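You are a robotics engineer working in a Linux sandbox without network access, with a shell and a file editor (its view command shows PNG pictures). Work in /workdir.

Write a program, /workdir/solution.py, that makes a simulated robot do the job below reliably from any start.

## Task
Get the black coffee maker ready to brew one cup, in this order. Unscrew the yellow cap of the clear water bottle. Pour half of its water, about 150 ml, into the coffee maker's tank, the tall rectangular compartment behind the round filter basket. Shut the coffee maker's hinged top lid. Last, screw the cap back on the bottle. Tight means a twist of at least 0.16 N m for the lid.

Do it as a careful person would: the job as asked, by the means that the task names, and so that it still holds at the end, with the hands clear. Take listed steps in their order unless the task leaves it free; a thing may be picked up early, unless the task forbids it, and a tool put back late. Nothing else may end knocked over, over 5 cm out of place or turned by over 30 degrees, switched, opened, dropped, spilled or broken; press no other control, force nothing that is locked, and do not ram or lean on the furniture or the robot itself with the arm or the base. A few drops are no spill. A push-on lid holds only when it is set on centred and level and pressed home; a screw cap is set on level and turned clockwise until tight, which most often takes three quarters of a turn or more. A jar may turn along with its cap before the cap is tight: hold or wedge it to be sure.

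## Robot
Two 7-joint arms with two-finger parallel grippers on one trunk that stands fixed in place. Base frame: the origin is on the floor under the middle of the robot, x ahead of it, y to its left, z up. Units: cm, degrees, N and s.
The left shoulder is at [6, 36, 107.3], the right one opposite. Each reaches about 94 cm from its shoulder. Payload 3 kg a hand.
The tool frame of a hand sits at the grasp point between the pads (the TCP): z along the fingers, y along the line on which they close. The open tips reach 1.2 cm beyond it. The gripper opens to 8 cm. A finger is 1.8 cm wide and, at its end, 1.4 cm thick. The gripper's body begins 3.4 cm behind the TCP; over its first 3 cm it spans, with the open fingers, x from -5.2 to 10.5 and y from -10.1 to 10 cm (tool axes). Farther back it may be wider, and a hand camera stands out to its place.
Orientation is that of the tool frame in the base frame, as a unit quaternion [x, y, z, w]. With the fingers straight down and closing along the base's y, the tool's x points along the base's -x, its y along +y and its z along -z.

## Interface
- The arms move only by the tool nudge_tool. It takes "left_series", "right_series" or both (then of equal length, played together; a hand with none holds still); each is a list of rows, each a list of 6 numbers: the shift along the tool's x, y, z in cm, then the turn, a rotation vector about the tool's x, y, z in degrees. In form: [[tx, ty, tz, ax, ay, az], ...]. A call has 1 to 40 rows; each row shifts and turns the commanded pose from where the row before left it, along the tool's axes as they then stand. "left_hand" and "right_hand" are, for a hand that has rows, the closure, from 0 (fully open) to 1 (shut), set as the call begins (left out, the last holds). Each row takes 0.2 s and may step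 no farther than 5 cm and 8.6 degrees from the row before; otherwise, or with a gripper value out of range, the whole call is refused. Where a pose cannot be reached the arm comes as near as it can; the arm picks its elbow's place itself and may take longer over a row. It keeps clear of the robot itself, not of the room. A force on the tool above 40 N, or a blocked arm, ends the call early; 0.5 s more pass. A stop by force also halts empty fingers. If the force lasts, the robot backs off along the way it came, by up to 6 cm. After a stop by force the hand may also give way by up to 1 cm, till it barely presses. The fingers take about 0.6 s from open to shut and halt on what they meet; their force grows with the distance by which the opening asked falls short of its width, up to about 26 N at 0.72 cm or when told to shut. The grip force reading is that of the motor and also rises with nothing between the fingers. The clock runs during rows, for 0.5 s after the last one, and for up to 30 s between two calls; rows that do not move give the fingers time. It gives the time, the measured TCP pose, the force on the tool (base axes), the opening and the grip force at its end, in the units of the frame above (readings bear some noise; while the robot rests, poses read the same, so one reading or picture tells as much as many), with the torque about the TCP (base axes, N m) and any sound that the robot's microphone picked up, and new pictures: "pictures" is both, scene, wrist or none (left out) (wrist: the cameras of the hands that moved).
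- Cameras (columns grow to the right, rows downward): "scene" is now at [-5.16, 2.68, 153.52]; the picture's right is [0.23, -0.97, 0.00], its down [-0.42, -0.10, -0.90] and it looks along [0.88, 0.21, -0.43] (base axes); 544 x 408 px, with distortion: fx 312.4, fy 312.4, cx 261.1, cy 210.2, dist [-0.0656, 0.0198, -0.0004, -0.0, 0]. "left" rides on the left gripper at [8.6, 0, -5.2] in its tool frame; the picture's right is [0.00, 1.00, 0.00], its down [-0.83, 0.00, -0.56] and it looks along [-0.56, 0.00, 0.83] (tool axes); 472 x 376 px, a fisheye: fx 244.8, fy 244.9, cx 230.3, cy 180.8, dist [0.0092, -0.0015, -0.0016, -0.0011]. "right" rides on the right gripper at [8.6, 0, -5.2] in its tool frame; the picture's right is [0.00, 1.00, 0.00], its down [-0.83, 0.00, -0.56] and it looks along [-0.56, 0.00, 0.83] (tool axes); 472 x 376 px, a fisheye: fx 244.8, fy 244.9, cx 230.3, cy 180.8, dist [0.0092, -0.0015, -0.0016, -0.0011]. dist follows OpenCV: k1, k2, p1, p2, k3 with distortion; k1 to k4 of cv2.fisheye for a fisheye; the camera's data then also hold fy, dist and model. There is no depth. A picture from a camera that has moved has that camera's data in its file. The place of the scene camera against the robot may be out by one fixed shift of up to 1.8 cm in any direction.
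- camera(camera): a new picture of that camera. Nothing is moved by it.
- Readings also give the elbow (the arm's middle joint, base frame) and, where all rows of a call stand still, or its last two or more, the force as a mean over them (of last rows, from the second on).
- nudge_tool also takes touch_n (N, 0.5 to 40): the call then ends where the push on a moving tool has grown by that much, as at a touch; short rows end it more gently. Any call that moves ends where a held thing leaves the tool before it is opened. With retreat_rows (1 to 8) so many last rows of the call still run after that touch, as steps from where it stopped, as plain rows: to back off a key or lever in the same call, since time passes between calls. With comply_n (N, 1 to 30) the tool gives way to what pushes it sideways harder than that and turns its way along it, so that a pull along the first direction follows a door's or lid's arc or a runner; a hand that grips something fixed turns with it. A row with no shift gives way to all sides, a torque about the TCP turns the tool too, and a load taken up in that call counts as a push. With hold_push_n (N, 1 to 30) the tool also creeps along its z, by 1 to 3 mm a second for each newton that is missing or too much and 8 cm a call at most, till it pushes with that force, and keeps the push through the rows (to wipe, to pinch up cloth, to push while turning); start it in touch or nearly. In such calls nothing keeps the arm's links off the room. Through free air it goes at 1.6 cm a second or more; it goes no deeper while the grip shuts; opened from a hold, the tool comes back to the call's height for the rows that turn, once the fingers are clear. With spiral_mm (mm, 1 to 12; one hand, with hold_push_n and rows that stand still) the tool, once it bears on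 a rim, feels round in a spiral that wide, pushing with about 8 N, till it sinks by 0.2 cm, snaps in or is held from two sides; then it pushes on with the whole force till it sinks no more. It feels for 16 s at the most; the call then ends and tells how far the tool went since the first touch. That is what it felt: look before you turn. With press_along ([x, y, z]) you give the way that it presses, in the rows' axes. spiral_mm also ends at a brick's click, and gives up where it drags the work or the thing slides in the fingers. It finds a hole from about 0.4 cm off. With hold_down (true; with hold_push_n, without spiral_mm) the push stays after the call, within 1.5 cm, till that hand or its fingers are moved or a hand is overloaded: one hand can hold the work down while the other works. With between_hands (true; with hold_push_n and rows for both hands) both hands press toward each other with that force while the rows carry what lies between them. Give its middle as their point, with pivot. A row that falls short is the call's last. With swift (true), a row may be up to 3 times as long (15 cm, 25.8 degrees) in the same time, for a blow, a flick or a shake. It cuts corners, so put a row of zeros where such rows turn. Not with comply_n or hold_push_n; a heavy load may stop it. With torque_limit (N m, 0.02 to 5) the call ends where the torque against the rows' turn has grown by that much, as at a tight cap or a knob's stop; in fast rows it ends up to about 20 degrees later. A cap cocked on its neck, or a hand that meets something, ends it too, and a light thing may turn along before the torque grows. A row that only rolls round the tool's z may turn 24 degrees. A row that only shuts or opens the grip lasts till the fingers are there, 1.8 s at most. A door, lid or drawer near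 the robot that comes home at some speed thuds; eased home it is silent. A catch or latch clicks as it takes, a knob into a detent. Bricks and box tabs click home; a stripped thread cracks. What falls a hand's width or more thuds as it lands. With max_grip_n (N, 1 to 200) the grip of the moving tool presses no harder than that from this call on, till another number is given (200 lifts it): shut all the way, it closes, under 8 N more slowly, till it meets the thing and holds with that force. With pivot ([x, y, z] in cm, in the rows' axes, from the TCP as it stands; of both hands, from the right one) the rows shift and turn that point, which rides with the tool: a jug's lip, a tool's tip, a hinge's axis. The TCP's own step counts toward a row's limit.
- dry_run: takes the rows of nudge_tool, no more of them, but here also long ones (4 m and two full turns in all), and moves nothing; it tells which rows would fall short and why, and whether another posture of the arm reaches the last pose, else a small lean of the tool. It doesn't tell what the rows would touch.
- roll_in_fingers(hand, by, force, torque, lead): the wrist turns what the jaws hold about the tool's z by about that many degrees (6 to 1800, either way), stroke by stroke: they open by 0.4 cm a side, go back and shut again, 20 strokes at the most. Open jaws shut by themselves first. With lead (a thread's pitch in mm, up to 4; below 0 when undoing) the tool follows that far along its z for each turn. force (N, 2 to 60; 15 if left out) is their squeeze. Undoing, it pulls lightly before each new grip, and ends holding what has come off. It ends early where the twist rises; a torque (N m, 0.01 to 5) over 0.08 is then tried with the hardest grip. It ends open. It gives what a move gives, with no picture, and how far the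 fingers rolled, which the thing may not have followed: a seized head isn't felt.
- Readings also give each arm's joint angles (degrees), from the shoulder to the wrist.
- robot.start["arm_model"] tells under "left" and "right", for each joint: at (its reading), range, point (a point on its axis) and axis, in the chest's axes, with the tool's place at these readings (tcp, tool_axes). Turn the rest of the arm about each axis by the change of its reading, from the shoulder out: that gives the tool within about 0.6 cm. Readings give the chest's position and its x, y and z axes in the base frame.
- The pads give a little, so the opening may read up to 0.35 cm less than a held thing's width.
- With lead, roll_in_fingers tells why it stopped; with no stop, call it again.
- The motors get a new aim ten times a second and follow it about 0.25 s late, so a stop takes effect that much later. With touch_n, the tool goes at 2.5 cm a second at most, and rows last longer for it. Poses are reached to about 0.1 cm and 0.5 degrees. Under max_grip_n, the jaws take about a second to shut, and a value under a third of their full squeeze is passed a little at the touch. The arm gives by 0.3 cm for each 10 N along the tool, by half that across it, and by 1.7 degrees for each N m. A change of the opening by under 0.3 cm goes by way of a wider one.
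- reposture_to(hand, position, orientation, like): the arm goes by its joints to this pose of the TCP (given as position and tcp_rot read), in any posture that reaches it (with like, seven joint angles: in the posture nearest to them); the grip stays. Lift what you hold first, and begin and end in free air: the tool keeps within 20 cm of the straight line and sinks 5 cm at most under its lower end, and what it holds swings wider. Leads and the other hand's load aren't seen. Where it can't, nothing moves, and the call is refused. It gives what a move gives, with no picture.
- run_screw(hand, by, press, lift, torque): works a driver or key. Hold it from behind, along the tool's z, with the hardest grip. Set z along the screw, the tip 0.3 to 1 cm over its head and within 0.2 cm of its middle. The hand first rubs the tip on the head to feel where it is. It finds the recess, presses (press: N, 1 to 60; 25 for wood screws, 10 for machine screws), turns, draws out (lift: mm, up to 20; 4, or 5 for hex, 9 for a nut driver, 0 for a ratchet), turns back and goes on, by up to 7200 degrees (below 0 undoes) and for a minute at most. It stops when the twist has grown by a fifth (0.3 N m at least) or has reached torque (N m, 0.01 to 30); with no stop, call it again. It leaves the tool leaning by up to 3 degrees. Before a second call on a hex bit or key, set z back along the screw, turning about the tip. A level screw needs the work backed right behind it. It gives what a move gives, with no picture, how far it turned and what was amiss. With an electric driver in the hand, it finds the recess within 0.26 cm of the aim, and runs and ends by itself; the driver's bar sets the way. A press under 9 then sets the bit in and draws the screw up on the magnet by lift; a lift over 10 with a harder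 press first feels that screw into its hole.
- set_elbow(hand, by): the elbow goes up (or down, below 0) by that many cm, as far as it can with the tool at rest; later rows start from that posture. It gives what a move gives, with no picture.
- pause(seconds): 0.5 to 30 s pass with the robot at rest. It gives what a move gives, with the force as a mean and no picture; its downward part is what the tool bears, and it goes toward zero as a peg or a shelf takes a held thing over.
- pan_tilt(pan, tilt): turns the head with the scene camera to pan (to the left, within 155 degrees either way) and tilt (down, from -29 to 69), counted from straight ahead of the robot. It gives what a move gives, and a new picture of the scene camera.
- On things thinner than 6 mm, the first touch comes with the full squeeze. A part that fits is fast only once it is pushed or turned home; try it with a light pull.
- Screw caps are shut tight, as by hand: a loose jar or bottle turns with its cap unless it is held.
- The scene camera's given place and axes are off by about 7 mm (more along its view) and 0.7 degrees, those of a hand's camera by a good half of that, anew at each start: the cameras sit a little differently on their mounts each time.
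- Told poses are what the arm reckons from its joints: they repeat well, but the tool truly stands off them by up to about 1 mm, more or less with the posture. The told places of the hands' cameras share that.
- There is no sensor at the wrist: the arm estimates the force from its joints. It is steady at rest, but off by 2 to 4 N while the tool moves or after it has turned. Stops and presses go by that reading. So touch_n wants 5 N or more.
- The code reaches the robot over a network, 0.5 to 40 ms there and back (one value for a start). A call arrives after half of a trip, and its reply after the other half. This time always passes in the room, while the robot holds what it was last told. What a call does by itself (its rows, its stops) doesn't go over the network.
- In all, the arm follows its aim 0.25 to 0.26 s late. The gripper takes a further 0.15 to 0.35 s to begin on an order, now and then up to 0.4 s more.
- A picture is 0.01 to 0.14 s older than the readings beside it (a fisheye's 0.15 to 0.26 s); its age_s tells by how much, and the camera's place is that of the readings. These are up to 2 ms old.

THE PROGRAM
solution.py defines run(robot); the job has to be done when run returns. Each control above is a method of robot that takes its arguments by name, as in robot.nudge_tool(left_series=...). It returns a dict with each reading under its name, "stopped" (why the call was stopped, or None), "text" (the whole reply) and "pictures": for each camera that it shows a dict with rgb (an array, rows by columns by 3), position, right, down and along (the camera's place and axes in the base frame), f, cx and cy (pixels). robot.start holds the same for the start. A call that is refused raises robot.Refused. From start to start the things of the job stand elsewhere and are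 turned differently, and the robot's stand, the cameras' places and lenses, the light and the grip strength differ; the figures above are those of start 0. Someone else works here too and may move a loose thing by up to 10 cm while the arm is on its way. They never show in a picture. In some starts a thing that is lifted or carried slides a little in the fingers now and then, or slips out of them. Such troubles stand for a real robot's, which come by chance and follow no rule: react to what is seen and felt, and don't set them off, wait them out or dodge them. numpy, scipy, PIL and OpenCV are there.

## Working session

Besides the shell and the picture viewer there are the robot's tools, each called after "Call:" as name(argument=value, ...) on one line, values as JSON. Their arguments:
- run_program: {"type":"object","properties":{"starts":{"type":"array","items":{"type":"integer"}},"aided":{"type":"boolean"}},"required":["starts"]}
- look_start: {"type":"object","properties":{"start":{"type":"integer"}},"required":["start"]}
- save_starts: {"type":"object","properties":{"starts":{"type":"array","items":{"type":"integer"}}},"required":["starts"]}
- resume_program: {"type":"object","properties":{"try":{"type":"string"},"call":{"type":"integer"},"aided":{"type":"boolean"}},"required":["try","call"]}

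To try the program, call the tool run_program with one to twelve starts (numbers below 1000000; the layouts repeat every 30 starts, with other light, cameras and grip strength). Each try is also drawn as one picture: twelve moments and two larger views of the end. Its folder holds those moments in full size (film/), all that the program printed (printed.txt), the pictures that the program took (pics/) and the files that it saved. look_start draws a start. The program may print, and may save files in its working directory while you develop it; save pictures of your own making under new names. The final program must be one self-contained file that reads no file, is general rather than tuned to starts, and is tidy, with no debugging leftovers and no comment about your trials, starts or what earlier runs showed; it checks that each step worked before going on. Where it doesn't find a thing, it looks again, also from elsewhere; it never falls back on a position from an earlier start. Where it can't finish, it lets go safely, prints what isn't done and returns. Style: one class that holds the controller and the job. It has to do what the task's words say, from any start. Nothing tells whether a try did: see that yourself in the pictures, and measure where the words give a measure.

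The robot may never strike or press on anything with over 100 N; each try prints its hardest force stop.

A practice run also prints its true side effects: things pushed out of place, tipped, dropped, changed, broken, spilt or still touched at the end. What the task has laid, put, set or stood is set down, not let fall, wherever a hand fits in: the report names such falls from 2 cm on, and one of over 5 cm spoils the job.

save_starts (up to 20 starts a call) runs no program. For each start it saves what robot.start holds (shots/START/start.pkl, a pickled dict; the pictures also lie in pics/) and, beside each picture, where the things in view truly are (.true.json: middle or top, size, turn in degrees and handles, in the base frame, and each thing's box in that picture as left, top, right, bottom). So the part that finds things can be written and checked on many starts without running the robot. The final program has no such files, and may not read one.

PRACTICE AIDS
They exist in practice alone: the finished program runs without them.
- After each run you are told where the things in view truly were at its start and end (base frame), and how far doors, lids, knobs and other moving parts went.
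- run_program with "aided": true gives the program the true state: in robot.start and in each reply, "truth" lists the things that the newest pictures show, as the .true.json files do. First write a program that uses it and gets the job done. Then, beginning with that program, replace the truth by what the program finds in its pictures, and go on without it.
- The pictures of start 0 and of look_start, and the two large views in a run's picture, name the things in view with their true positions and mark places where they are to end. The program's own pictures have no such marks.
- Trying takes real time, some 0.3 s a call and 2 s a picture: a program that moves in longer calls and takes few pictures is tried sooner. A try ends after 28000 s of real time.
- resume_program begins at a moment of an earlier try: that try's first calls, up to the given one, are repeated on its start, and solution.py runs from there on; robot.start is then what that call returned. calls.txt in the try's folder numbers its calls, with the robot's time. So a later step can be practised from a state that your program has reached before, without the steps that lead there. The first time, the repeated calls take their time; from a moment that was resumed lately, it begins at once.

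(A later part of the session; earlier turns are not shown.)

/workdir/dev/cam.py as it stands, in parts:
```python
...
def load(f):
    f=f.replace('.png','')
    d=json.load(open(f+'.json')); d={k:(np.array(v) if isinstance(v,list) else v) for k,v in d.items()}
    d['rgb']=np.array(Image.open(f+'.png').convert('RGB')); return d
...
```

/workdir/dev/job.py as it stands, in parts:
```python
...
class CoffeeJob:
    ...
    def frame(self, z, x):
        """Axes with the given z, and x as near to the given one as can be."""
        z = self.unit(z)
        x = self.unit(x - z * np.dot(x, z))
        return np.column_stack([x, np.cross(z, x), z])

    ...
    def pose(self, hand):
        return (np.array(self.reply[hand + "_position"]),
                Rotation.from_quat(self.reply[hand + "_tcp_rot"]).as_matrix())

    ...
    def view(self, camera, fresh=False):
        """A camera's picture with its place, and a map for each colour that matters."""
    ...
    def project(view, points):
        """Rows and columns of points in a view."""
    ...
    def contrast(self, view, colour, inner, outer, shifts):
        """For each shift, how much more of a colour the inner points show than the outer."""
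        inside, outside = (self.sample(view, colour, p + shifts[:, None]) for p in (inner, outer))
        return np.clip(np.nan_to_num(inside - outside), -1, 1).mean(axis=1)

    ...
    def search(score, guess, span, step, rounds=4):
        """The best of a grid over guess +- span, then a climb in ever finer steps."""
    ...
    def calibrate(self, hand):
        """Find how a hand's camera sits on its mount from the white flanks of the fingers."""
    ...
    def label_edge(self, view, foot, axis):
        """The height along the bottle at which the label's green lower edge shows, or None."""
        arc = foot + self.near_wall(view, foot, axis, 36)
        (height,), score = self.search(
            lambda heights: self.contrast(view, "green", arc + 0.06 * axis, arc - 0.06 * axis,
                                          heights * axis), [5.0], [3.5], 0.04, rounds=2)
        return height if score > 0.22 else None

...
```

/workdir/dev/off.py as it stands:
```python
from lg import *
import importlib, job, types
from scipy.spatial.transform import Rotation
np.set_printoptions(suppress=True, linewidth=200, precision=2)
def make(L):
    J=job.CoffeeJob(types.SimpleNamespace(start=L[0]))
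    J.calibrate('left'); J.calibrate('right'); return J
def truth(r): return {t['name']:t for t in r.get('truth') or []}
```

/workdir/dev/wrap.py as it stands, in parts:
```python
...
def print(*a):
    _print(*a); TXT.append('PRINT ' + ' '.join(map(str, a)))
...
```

View /tmp/ends.png

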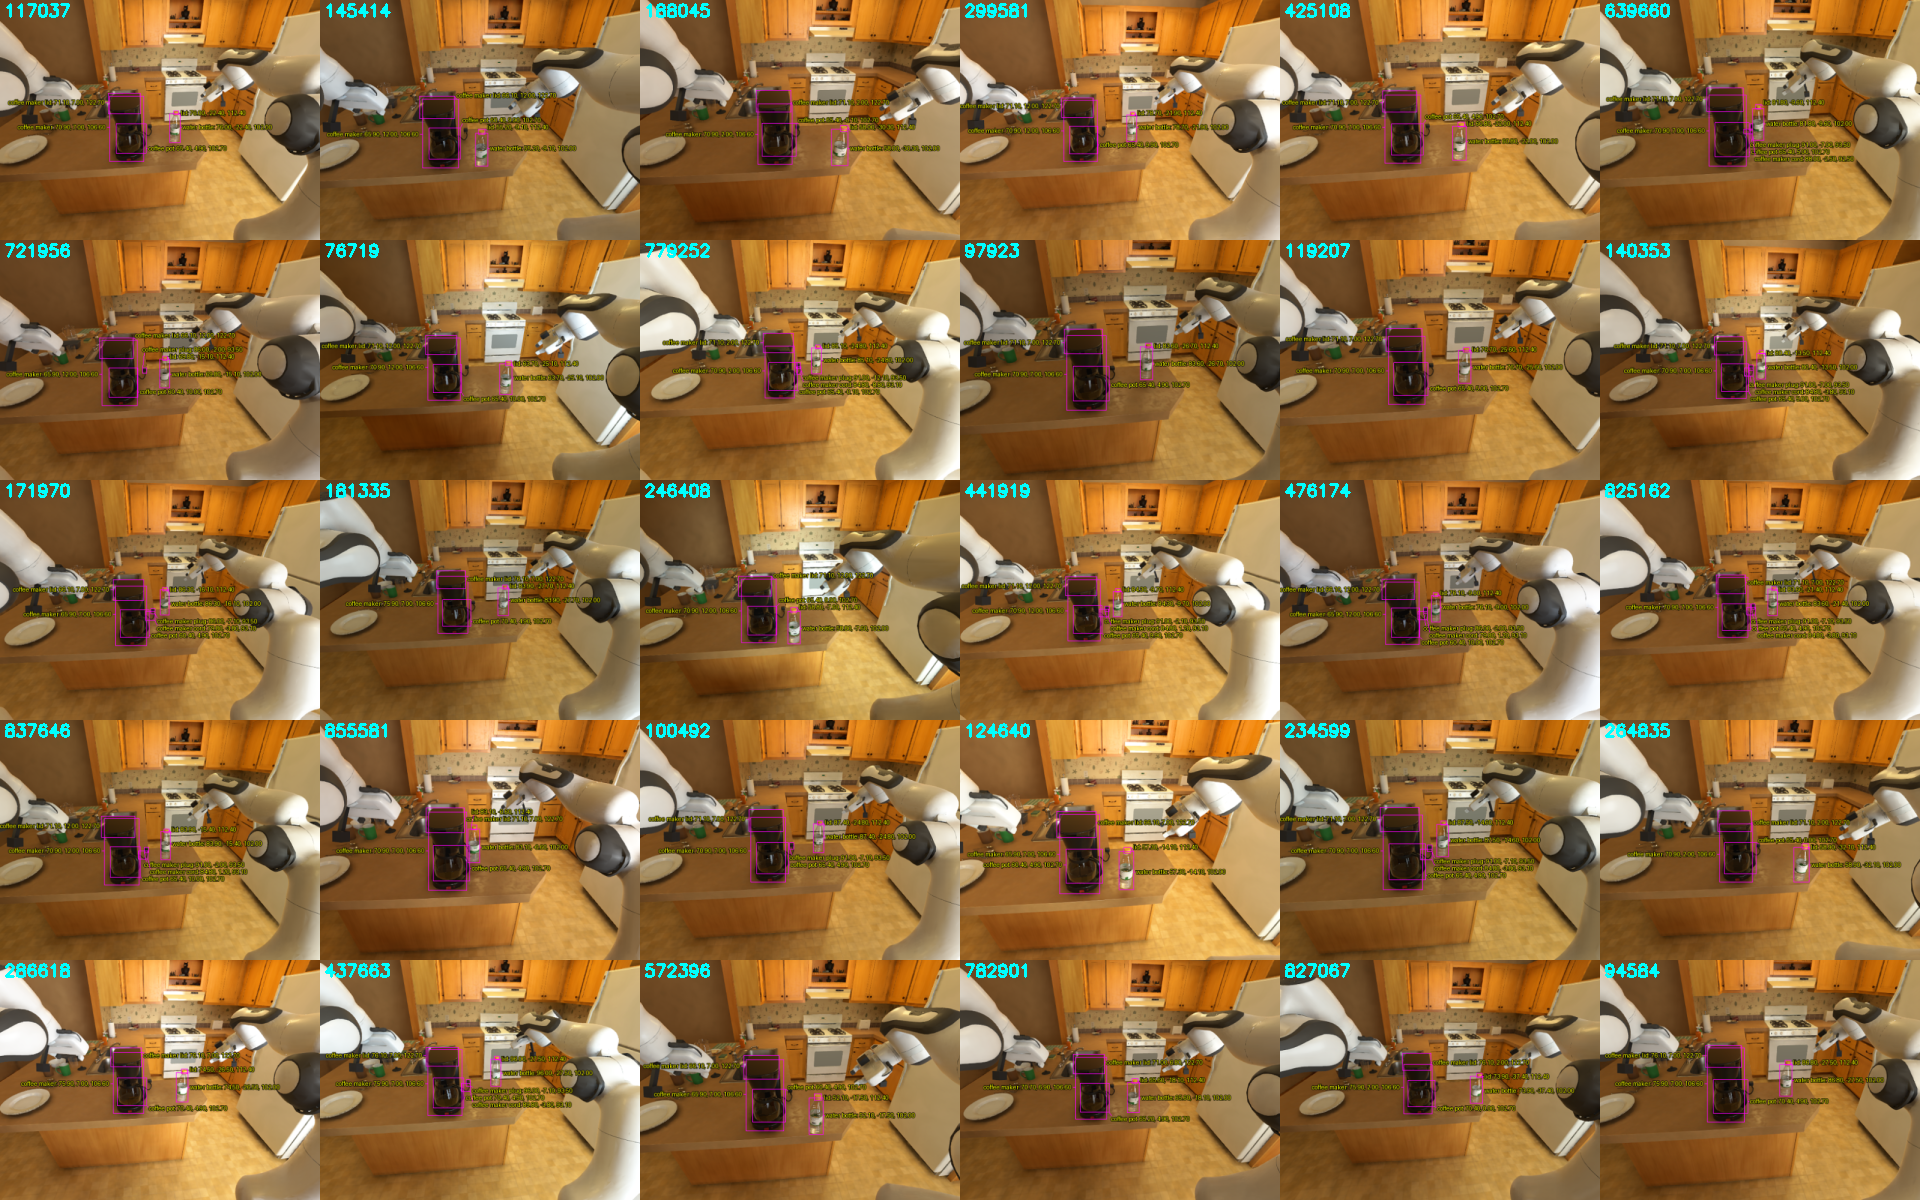

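View /tmp/levels.png

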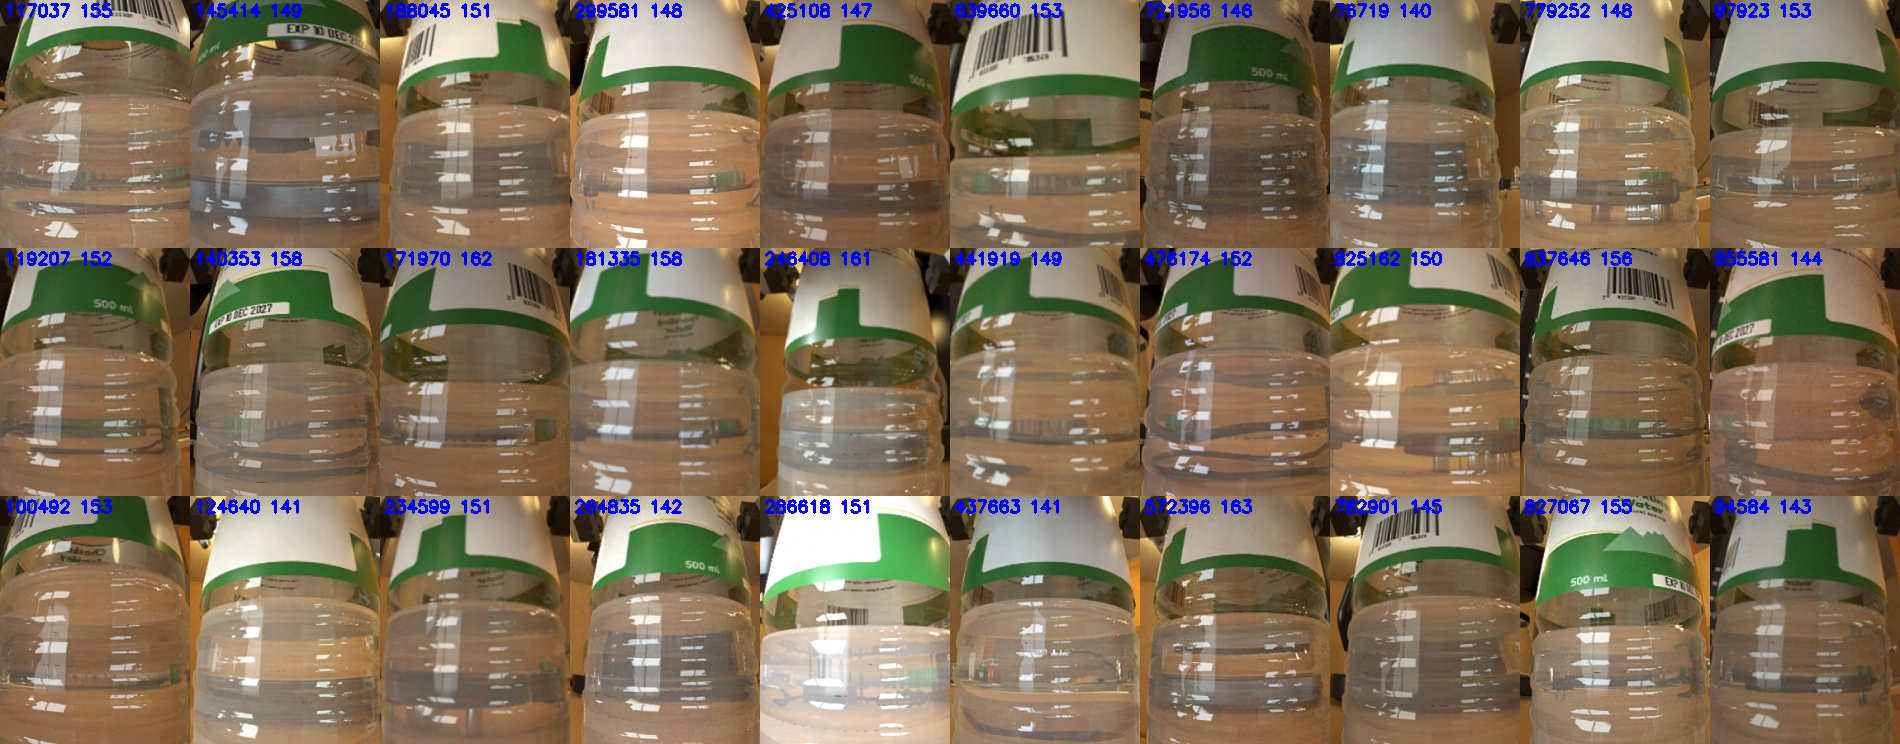

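```bash
cd /workdir/dev; cat t12.py; cd ../runs/020_start639660; ls pics/*right.png | tr '\n' ' '; python3 - <<'E'
import json,glob,cv2,numpy as np
ims=[]
for f in sorted(glob.glob('pics/*_right.png')):
    n=int(f[5:8])
    try: j=json.load(open(f[:-3]+'json'))
    except Exception: continue
    print(f,np.round(j['position'],1),np.round(j['along'],2))
    if j['position'][2]>104 and n>30 and n<125:
        im=cv2.imread(f); cv2.putText(im,f[5:8],(5,20),0,0.7,(0,255,255),2); ims.append(im)
while len(ims)%4: ims.append(ims[0]*0)
cv2.imwrite('/tmp/m.png',np.vstack([np.hstack(ims[i:i+4]) for i in range(0,len(ims),4)]))
E
```

```text
from off import *
import glob
Z=job.Z; ims=[];names=[]
for d in sorted(glob.glob('/workdir/runs/%s_*'%sys.argv[1])):
    d=d.split('/')[-1]; L=logs(d); J=job.CoffeeJob(types.SimpleNamespace(start=L[0]))
    r=[r for r in L if r['tag'].endswith('leave_bottle>set_grip')][-1]
    J.__dict__.update(r['state']); J.reply=r; v=J.view('right')
    foot=np.array(truth(r)['water bottle']['centre'])-10.65*Z if truth(r) else J.bottle
    near,across,_=J.frame(Z,v['eye']-foot).T
    a=np.radians(np.linspace(-60,60,200)); h=np.linspace(7.5,3,270)
    P=foot+3.2*(np.cos(a)[None,:,None]*near+np.sin(a)[None,:,None]*across)+h[:,None,None]*Z
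    rr,cc=J.project(v,P); im=cv2.remap(np.array(v['rgb']),cc.astype('f'),rr.astype('f'),cv2.INTER_CUBIC)
    for k in np.arange(3.5,7.5,0.5):
        y=int((7.5-k)*60); cv2.line(im,(0,y),(10,y),(255,0,0),1); cv2.putText(im,'%.1f'%k,(12,y+4),0,0.35,(255,255,255),1)
    ims.append(im); t=open('/workdir/runs/'+d+'/printed.txt').read(); names.append(d[9:]+' '+t[t.find('about')+6:][:6])
tile(ims,6,names=names)
pics/000_right.png pics/005_right.png pics/007_right.png pics/008_right.png pics/009_right.png pics/011_right.png pics/012_right.png pics/013_right.png pics/015_right.png pics/016_right.png pics/020_right.png pics/021_right.png pics/022_right.png pics/024_right.png pics/025_right.png pics/029_right.png pics/031_right.png pics/032_right.png pics/033_right.png pics/035_right.png pics/036_right.png pics/050_right.png pics/051_right.png pics/055_right.png pics/057_right.png pics/058_right.png pics/059_right.png pics/060_right.png pics/072_right.png pics/073_right.png pics/075_right.png pics/079_right.png pics/080_right.png pics/105_right.png pics/108_right.png pics/110_right.png pics/111_right.png pics/112_right.png pics/113_right.png pics/114_right.png pics/139_right.png pics/140_right.png pics/144_right.png pics/146_right.png pics/000_right.png [ 29.  -16.4 149.3] [ 0.56  0.   -0.83]
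pics/005_right.png [ 53.1 -50.5 125.6] [ 0.49  0.85 -0.19]
pics/007_right.png [ 53.1 -50.5 125.6] [ 0.49  0.85 -0.19]
pics/008_right.png [ 75.3 -32.5 120.6] [ 0.27  0.95 -0.19]
pics/009_right.png [ 76.2 -29.3 110.8] [0.27 0.96 0.06]
pics/011_right.png [ 76.7 -28.  104.1] [0.26 0.94 0.23]
pics/012_right.png [ 77.3 -26.   97.4] [0.24 0.88 0.41]
pics/013_right.png [ 79.8 -16.3  95.2] [0.24 0.88 0.41]
pics/015_right.png [ 79.8 -16.3  95.2] [0.24 0.88 0.41]
pics/016_right.png [ 79.8 -16.3  97.7] [0.24 0.88 0.41]
pics/020_right.png [ 79.9 -16.4  95.6] [0.23 0.88 0.41]
pics/021_right.png [ 79.9 -16.3  95.2] [0.24 0.88 0.41]
pics/022_right.png [ 79.9 -16.3  95.3] [0.25 0.88 0.41]
pics/024_right.png [ 79.8 -16.3  97.7] [0.25 0.88 0.41]
pics/025_right.png [ 55.8 -20.2  97.7] [0.26 0.87 0.41]
pics/029_right.png [ 55.8 -20.3  95.9] [0.26 0.87 0.41]
pics/031_right.png [ 55.9 -20.3  95.1] [0.25 0.87 0.41]
pics/032_right.png [ 55.6 -20.8  95.2] [0.26 0.88 0.41]
pics/033_right.png [ 55.7 -20.8  95.2] [0.26 0.88 0.41]
pics/035_right.png [ 55.7 -20.7  97.6] [0.26 0.88 0.41]
pics/036_right.png [ 55.8 -20.3  97.6] [0.26 0.88 0.41]
pics/050_right.png [ 55.5 -20.2  97.9] [0.28 0.87 0.41]
pics/051_right.png [ 77.5 -33.   97.8] [0.34 0.85 0.4 ]
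pics/055_right.png [ 77.5 -33.1  95.7] [0.33 0.85 0.41]
pics/057_right.png [ 77.5 -33.   95.3] [0.33 0.85 0.41]
pics/058_right.png [ 77.5 -33.   95.3] [0.33 0.85 0.41]
pics/059_right.png [ 77.5 -33.1  97.8] [0.33 0.85 0.41]
pics/060_right.png [ 77.5 -33.1  97.8] [0.33 0.85 0.41]
pics/072_right.png [ 77.6 -33.2  97.7] [0.32 0.86 0.41]
pics/073_right.png [ 77.2 -20.4 112.8] [0.6  0.79 0.07]
pics/075_right.png [ 75.8 -15.8 126.8] [ 0.72  0.6  -0.35]
pics/079_right.png [ 77.1 -20.4 112.8] [0.61 0.79 0.07]
pics/080_right.png [ 77.5 -33.  104.7] [0.33 0.85 0.41]
pics/105_right.png [ 77.5 -33.1  98.6] [0.33 0.85 0.41]
pics/108_right.png [ 77.6 -33.1  96.1] [0.32 0.86 0.41]
pics/110_right.png [ 77.6 -33.1  95.2] [0.32 0.85 0.42]
pics/111_right.png [ 77.3 -33.6  95.3] [0.33 0.85 0.41]
pics/112_right.png [ 77.3 -33.6  95.3] [0.33 0.85 0.41]
pics/113_right.png [ 77.3 -33.6  97.8] [0.33 0.85 0.41]
pics/114_right.png [ 55.8 -20.4  97.8] [0.25 0.88 0.41]
pics/139_right.png [ 55.7 -20.2  98.1] [0.28 0.87 0.41]
pics/140_right.png [ 79.8 -16.3  97.7] [0.25 0.88 0.41]
pics/144_right.png [ 79.8 -16.2  95.4] [0.25 0.88 0.41]
pics/146_right.png [ 75.3 -32.6 120.9] [ 0.26  0.95 -0.19]
```

View /tmp/m.png

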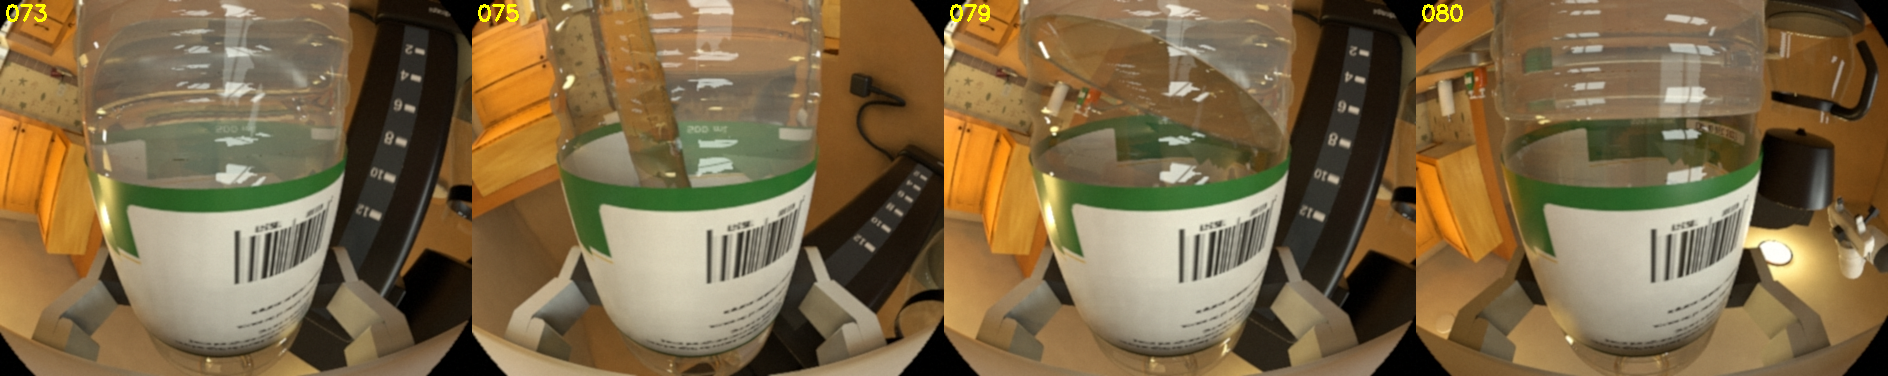

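```bash
cd /workdir/dev; cat > t24.py <<'E'
import glob,json,re,sys,types,cv2,numpy as np,job,pickle
from scipy.spatial.transform import Rotation as Ro
np.set_printoptions(suppress=True,precision=2,linewidth=200)
X,Y,Z=np.eye(3)
C=np.array([[0,1,0],[-0.829,0,-0.559],[-0.559,0,0.829]])
def reply(f,gap=8.0):
    j=json.load(open(f[:-3]+'json')); j['rgb']=cv2.imread(f)[...,::-1]
    R=Ro.from_matrix(np.array([j['right'],j['down'],j['along']]).T@C)
    return {'pictures':{'right':j},'right_position':np.array(j['position'])-R.apply([8.6,0,-5.2]),'right_tcp_rot':R.as_quat(),'right_finger_gap':gap}
def make(d):
    fs=sorted(glob.glob(d+'/pics/*_right.png'))
    J=job.CoffeeJob(types.SimpleNamespace(start=reply(fs[0]))); J.calibrate('right')
    if 'right' not in J.mount: J.reply=reply(fs[1]); J.calibrate('right')
    return J,fs
def ring(J,v,foot,axis):
    near,across,_=J.frame(axis,v['eye']-foot).T
    a=np.radians(np.arange(-60,61,3)); arc=foot+6.15*axis+3.2*(np.outer(np.cos(a),near)+np.outer(np.sin(a),across))
    g=np.radians([-63,63]); rad=np.outer(np.cos(g),near)+np.outer(np.sin(g),across)
    side=lambda r: np.vstack([foot+h*axis+r*rad for h in np.linspace(6.25,6.6,10)])
    s,sc=J.search(lambda t:J.contrast(v,'green',np.vstack([arc+0.05*axis,side(3.12)]),np.vstack([arc-0.05*axis,side(3.28)]),t),[0,0,0],[1.2,1.2,1.2],0.08,rounds=3)
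    return foot+s,sc
def level(J,f):
    J.reply=reply(f); v=J.view('right'); tcp,ax=J.pose('right')
    foot,sc=ring(J,v,tcp+0.4*ax[:,2]-11.5*Z,Z)
    near,across,_=J.frame(Z,v['eye']-foot).T
    a=np.radians(np.linspace(-55,55,190)); h=np.linspace(7,3.5,211)
    P=foot+3.2*(np.cos(a)[None,:,None]*near+np.sin(a)[None,:,None]*across)+h[:,None,None]*Z
    rr,cc=J.project(v,P); im=cv2.remap(np.array(v['rgb']),cc.astype('f'),rr.astype('f'),cv2.INTER_CUBIC)
    p=np.log(im[...,2]+15.); st=np.clip(p[8:]-p[:-8],-.3,.3)[:,50:140].mean(1); hh=h[4:-4]; st[hh>5.9]=-1; st[hh<4.2]=-1
    ok=np.where(st>0.6*st.max())[0]; k=ok[0]+st[ok[0]:ok[0]+8].argmax()
    return hh[k],im,np.linalg.norm((v['eye']-foot)[:2])
if __name__=='__main__':
    ims=[]
    for d in sorted(glob.glob('../runs/%s_*'%sys.argv[1])):
        t=re.findall(r'about (\d+)',open(d+'/printed.txt').read())
        if not t: continue
        J,fs=make(d); l,im,dist=level(J,fs[-2]); ml=150*(10.55-l)/5.15
        print(d[8:],'printed',t[-1],'measured %.0f level %.2f dist %.2f'%(ml,l,dist),J.mount.get('right'))
        for k in np.arange(4,7,0.5):
            y=int((7-k)*60); cv2.line(im,(0,y),(8,y),(255,255,255),1); cv2.putText(im,'%.1f'%k,(10,y+4),0,0.35,(255,255,255),1)
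        y=int((7-l)*60); cv2.line(im,(165,y),(190,y),(255,0,0),2)
        cv2.putText(im,'%s %s/%.0f'%(d.split('start')[1],t[-1],ml),(30,205),0,0.5,(0,0,255),2); ims.append(im[...,::-1])
    while len(ims)%10: ims.append(ims[0]*0)
    cv2.imwrite('/tmp/m.png',np.vstack([np.hstack(ims[i:i+10]) for i in range(0,len(ims),10)]))
E
python3 t24.py '02[012]'
```

```text
020_start117037 printed 155 measured 159 level 5.08 dist 6.09 [0.28 0.28 0.75]
020_start145414 printed 149 measured 149 level 5.45 dist 5.90 [0.07 0.09 0.64]
020_start188045 printed 151 measured 153 level 5.30 dist 6.98 [0.15 0.26 0.07]
020_start299581 printed 148 measured 148 level 5.47 dist 6.84 [-0.24  0.1   0.  ]
020_start425108 printed 147 measured 149 level 5.43 dist 7.20 [-0.01 -0.09 -0.34]
020_start639660 printed 153 measured 152 level 5.32 dist 5.81 [-1.07  0.36  0.69]
020_start721956 printed 146 measured 149 level 5.43 dist 7.48 [-0.06 -0.03 -0.12]
020_start76719 printed 140 measured 147 level 5.50 dist 7.50 [ 0.27 -0.38 -0.51]
020_start779252 printed 148 measured 148 level 5.47 dist 7.11 [ 0.21 -0.53 -0.21]
020_start97923 printed 153 measured 154 level 5.27 dist 6.40 [-0.45  0.06  0.46]
021_start119207 printed 152 measured 153 level 5.28 dist 7.03 [ 0.45 -0.53 -0.01]
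021_start140353 printed 158 measured 161 level 5.02 dist 7.19 [ 0.54  0.03 -0.06]
021_start171970 printed 162 measured 164 level 4.93 dist 6.65 [-0.48 -0.14  0.48]
021_start181335 printed 158 measured 159 level 5.10 dist 6.51 [-0.12 -0.24  0.39]
021_start246408 printed 161 measured 169 level 4.75 dist 8.07 [ 0.41  0.09 -0.81]
021_start441919 printed 149 measured 152 level 5.32 dist 6.57 [ 0.   -0.15  0.32]
021_start476174 printed 152 measured 148 level 5.48 dist 6.88 [0.2  0.24 0.1 ]
021_start825162 printed 150 measured 147 level 5.50 dist 5.96 [-0.42  0.    0.81]
021_start837646 printed 156 measured 152 level 5.32 dist 7.31 [ 0.53 -0.14 -0.45]
021_start855581 printed 144 measured 149 level 5.45 dist 7.11 [-0.41 -0.1   0.22]
022_start100492 printed 153 measured 150 level 5.40 dist 6.60 [ 0.21 -0.22  0.54]
022_start124640 printed 141 measured 145 level 5.58 dist 7.10 [-0.15  0.   -0.04]
022_start234599 printed 151 measured 152 level 5.32 dist 7.13 [ 0.04 -0.2  -0.1 ]
022_start264835 printed 142 measured 145 level 5.57 dist 7.71 [ 0.39  0.09 -0.72]
022_start286618 printed 151 measured 153 level 5.30 dist 6.34 [-0.63  0.1   0.49]
022_start437663 printed 141 measured 145 level 5.57 dist 7.28 [-0.03 -0.04 -0.22]
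022_start572396 printed 163 measured 162 level 5.00 dist 7.19 [ 0.2   0.1  -0.18]
022_start782901 printed 145 measured 154 level 5.27 dist 6.91 [-0.07  0.3   0.09]
022_start827067 printed 155 measured 155 level 5.22 dist 7.68 [-0.16 -0.03 -0.34]
022_start94584 printed 143 measured 145 level 5.57 dist 7.33 [ 0.34 -0.21 -0.24]
```

View /tmp/m.png

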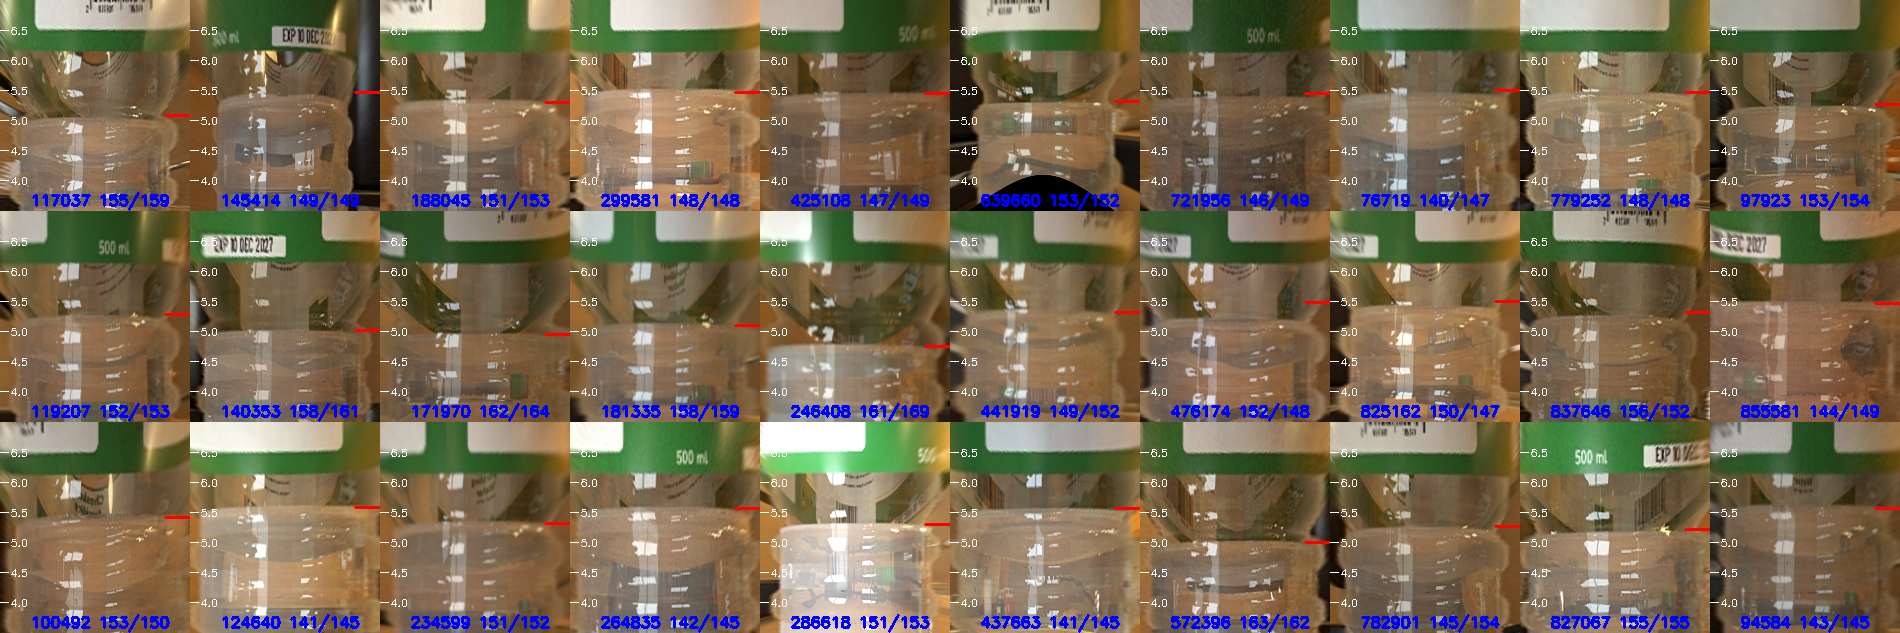

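```bash
cd /workdir/dev; cat > t25.py <<'E'
from t24 import *
ims=[]
for d,xy in [('020_start639660',(81.8,-9.6)),('020_start188045',(58.0,-30.3)),('020_start97923',(83.6,-26.7)),('021_start246408',(58.8,-7.6)),('021_start171970',(86.3,-16.1)),('022_start124640',(57.3,-14.1))]:
    J,fs=make('../runs/'+d); J.reply=reply(fs[-1]); v=J.view('right')
    foot=np.array([*xy,91.35]); near,across,_=J.frame(Z,v['eye']-foot).T
    e=J.label_edge(v,foot,Z); foot=foot+((e or 6.15)-6.15)*Z; print(d,e)
    a=np.radians(np.linspace(-70,70,280)); h=np.linspace(8,2,361)
    P=foot+3.2*(np.cos(a)[None,:,None]*near+np.sin(a)[None,:,None]*across)+h[:,None,None]*Z
    rr,cc=J.project(v,P); im=cv2.remap(np.array(v['rgb']),cc.astype('f'),rr.astype('f'),cv2.INTER_CUBIC)
    J.reply=reply(fs[-2]); v=J.view('right'); foot=np.array([*xy,91.35]); near,across,_=J.frame(Z,v['eye']-foot).T
    e=J.label_edge(v,foot,Z); foot=foot+(e-6.15)*Z; print('   true distance',np.linalg.norm((v['eye']-foot)[:2]))
    P=foot+3.2*(np.cos(a)[None,:,None]*near+np.sin(a)[None,:,None]*across)+h[:,None,None]*Z
    rr,cc=J.project(v,P); im2=cv2.remap(np.array(v['rgb']),cc.astype('f'),rr.astype('f'),cv2.INTER_CUBIC)
    for i in (im,im2):
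        for k in np.arange(2.5,8,0.5):
            y=int((8-k)*60); cv2.line(i,(0,y),(8,y),(255,255,255),1); cv2.line(i,(135,y),(145,y),(255,0,0),1); cv2.putText(i,'%.1f'%k,(10,y+4),0,0.4,(255,255,255),1)
    cv2.putText(im,d[9:],(100,20),0,0.6,(0,0,255),2); ims.append(np.vstack([im,im2])[...,::-1])
cv2.imwrite('/tmp/m.png',np.hstack(ims))
E
python3 t25.py; rm -rf /workdir/__pycache__; cmp /workdir/solution.py job.py && echo same
```

```text
020_start639660 None
   true distance 6.066148135655959
020_start188045 6.0600000000000005
   true distance 7.142479534467717
020_start97923 5.86
   true distance 6.558438278302286
021_start246408 None
   true distance 8.22095534530494
021_start171970 None
   true distance 6.764085075608346
022_start124640 6.0200000000000005
   true distance 6.981844518097856
same
```

View /tmp/m.png

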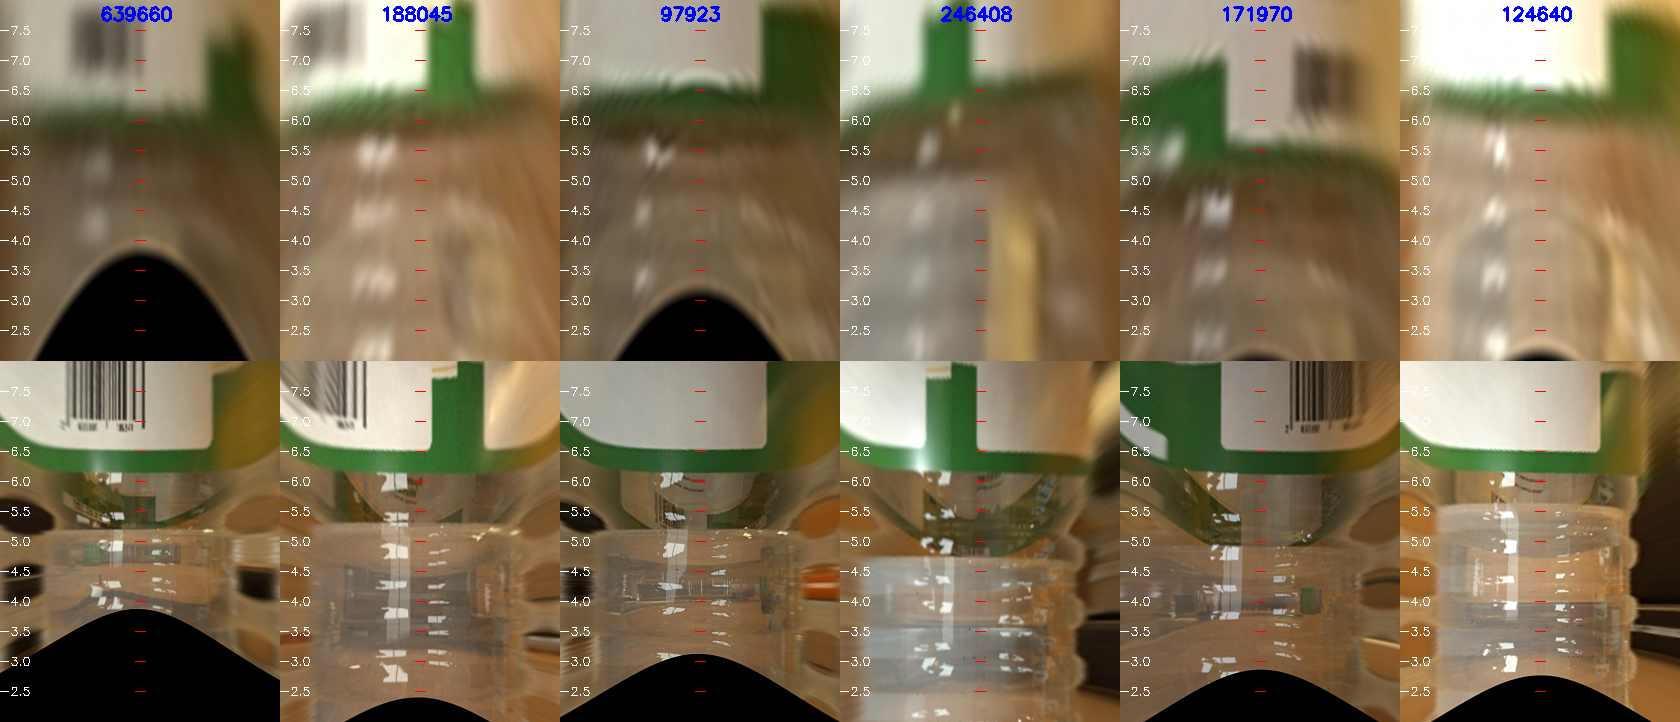

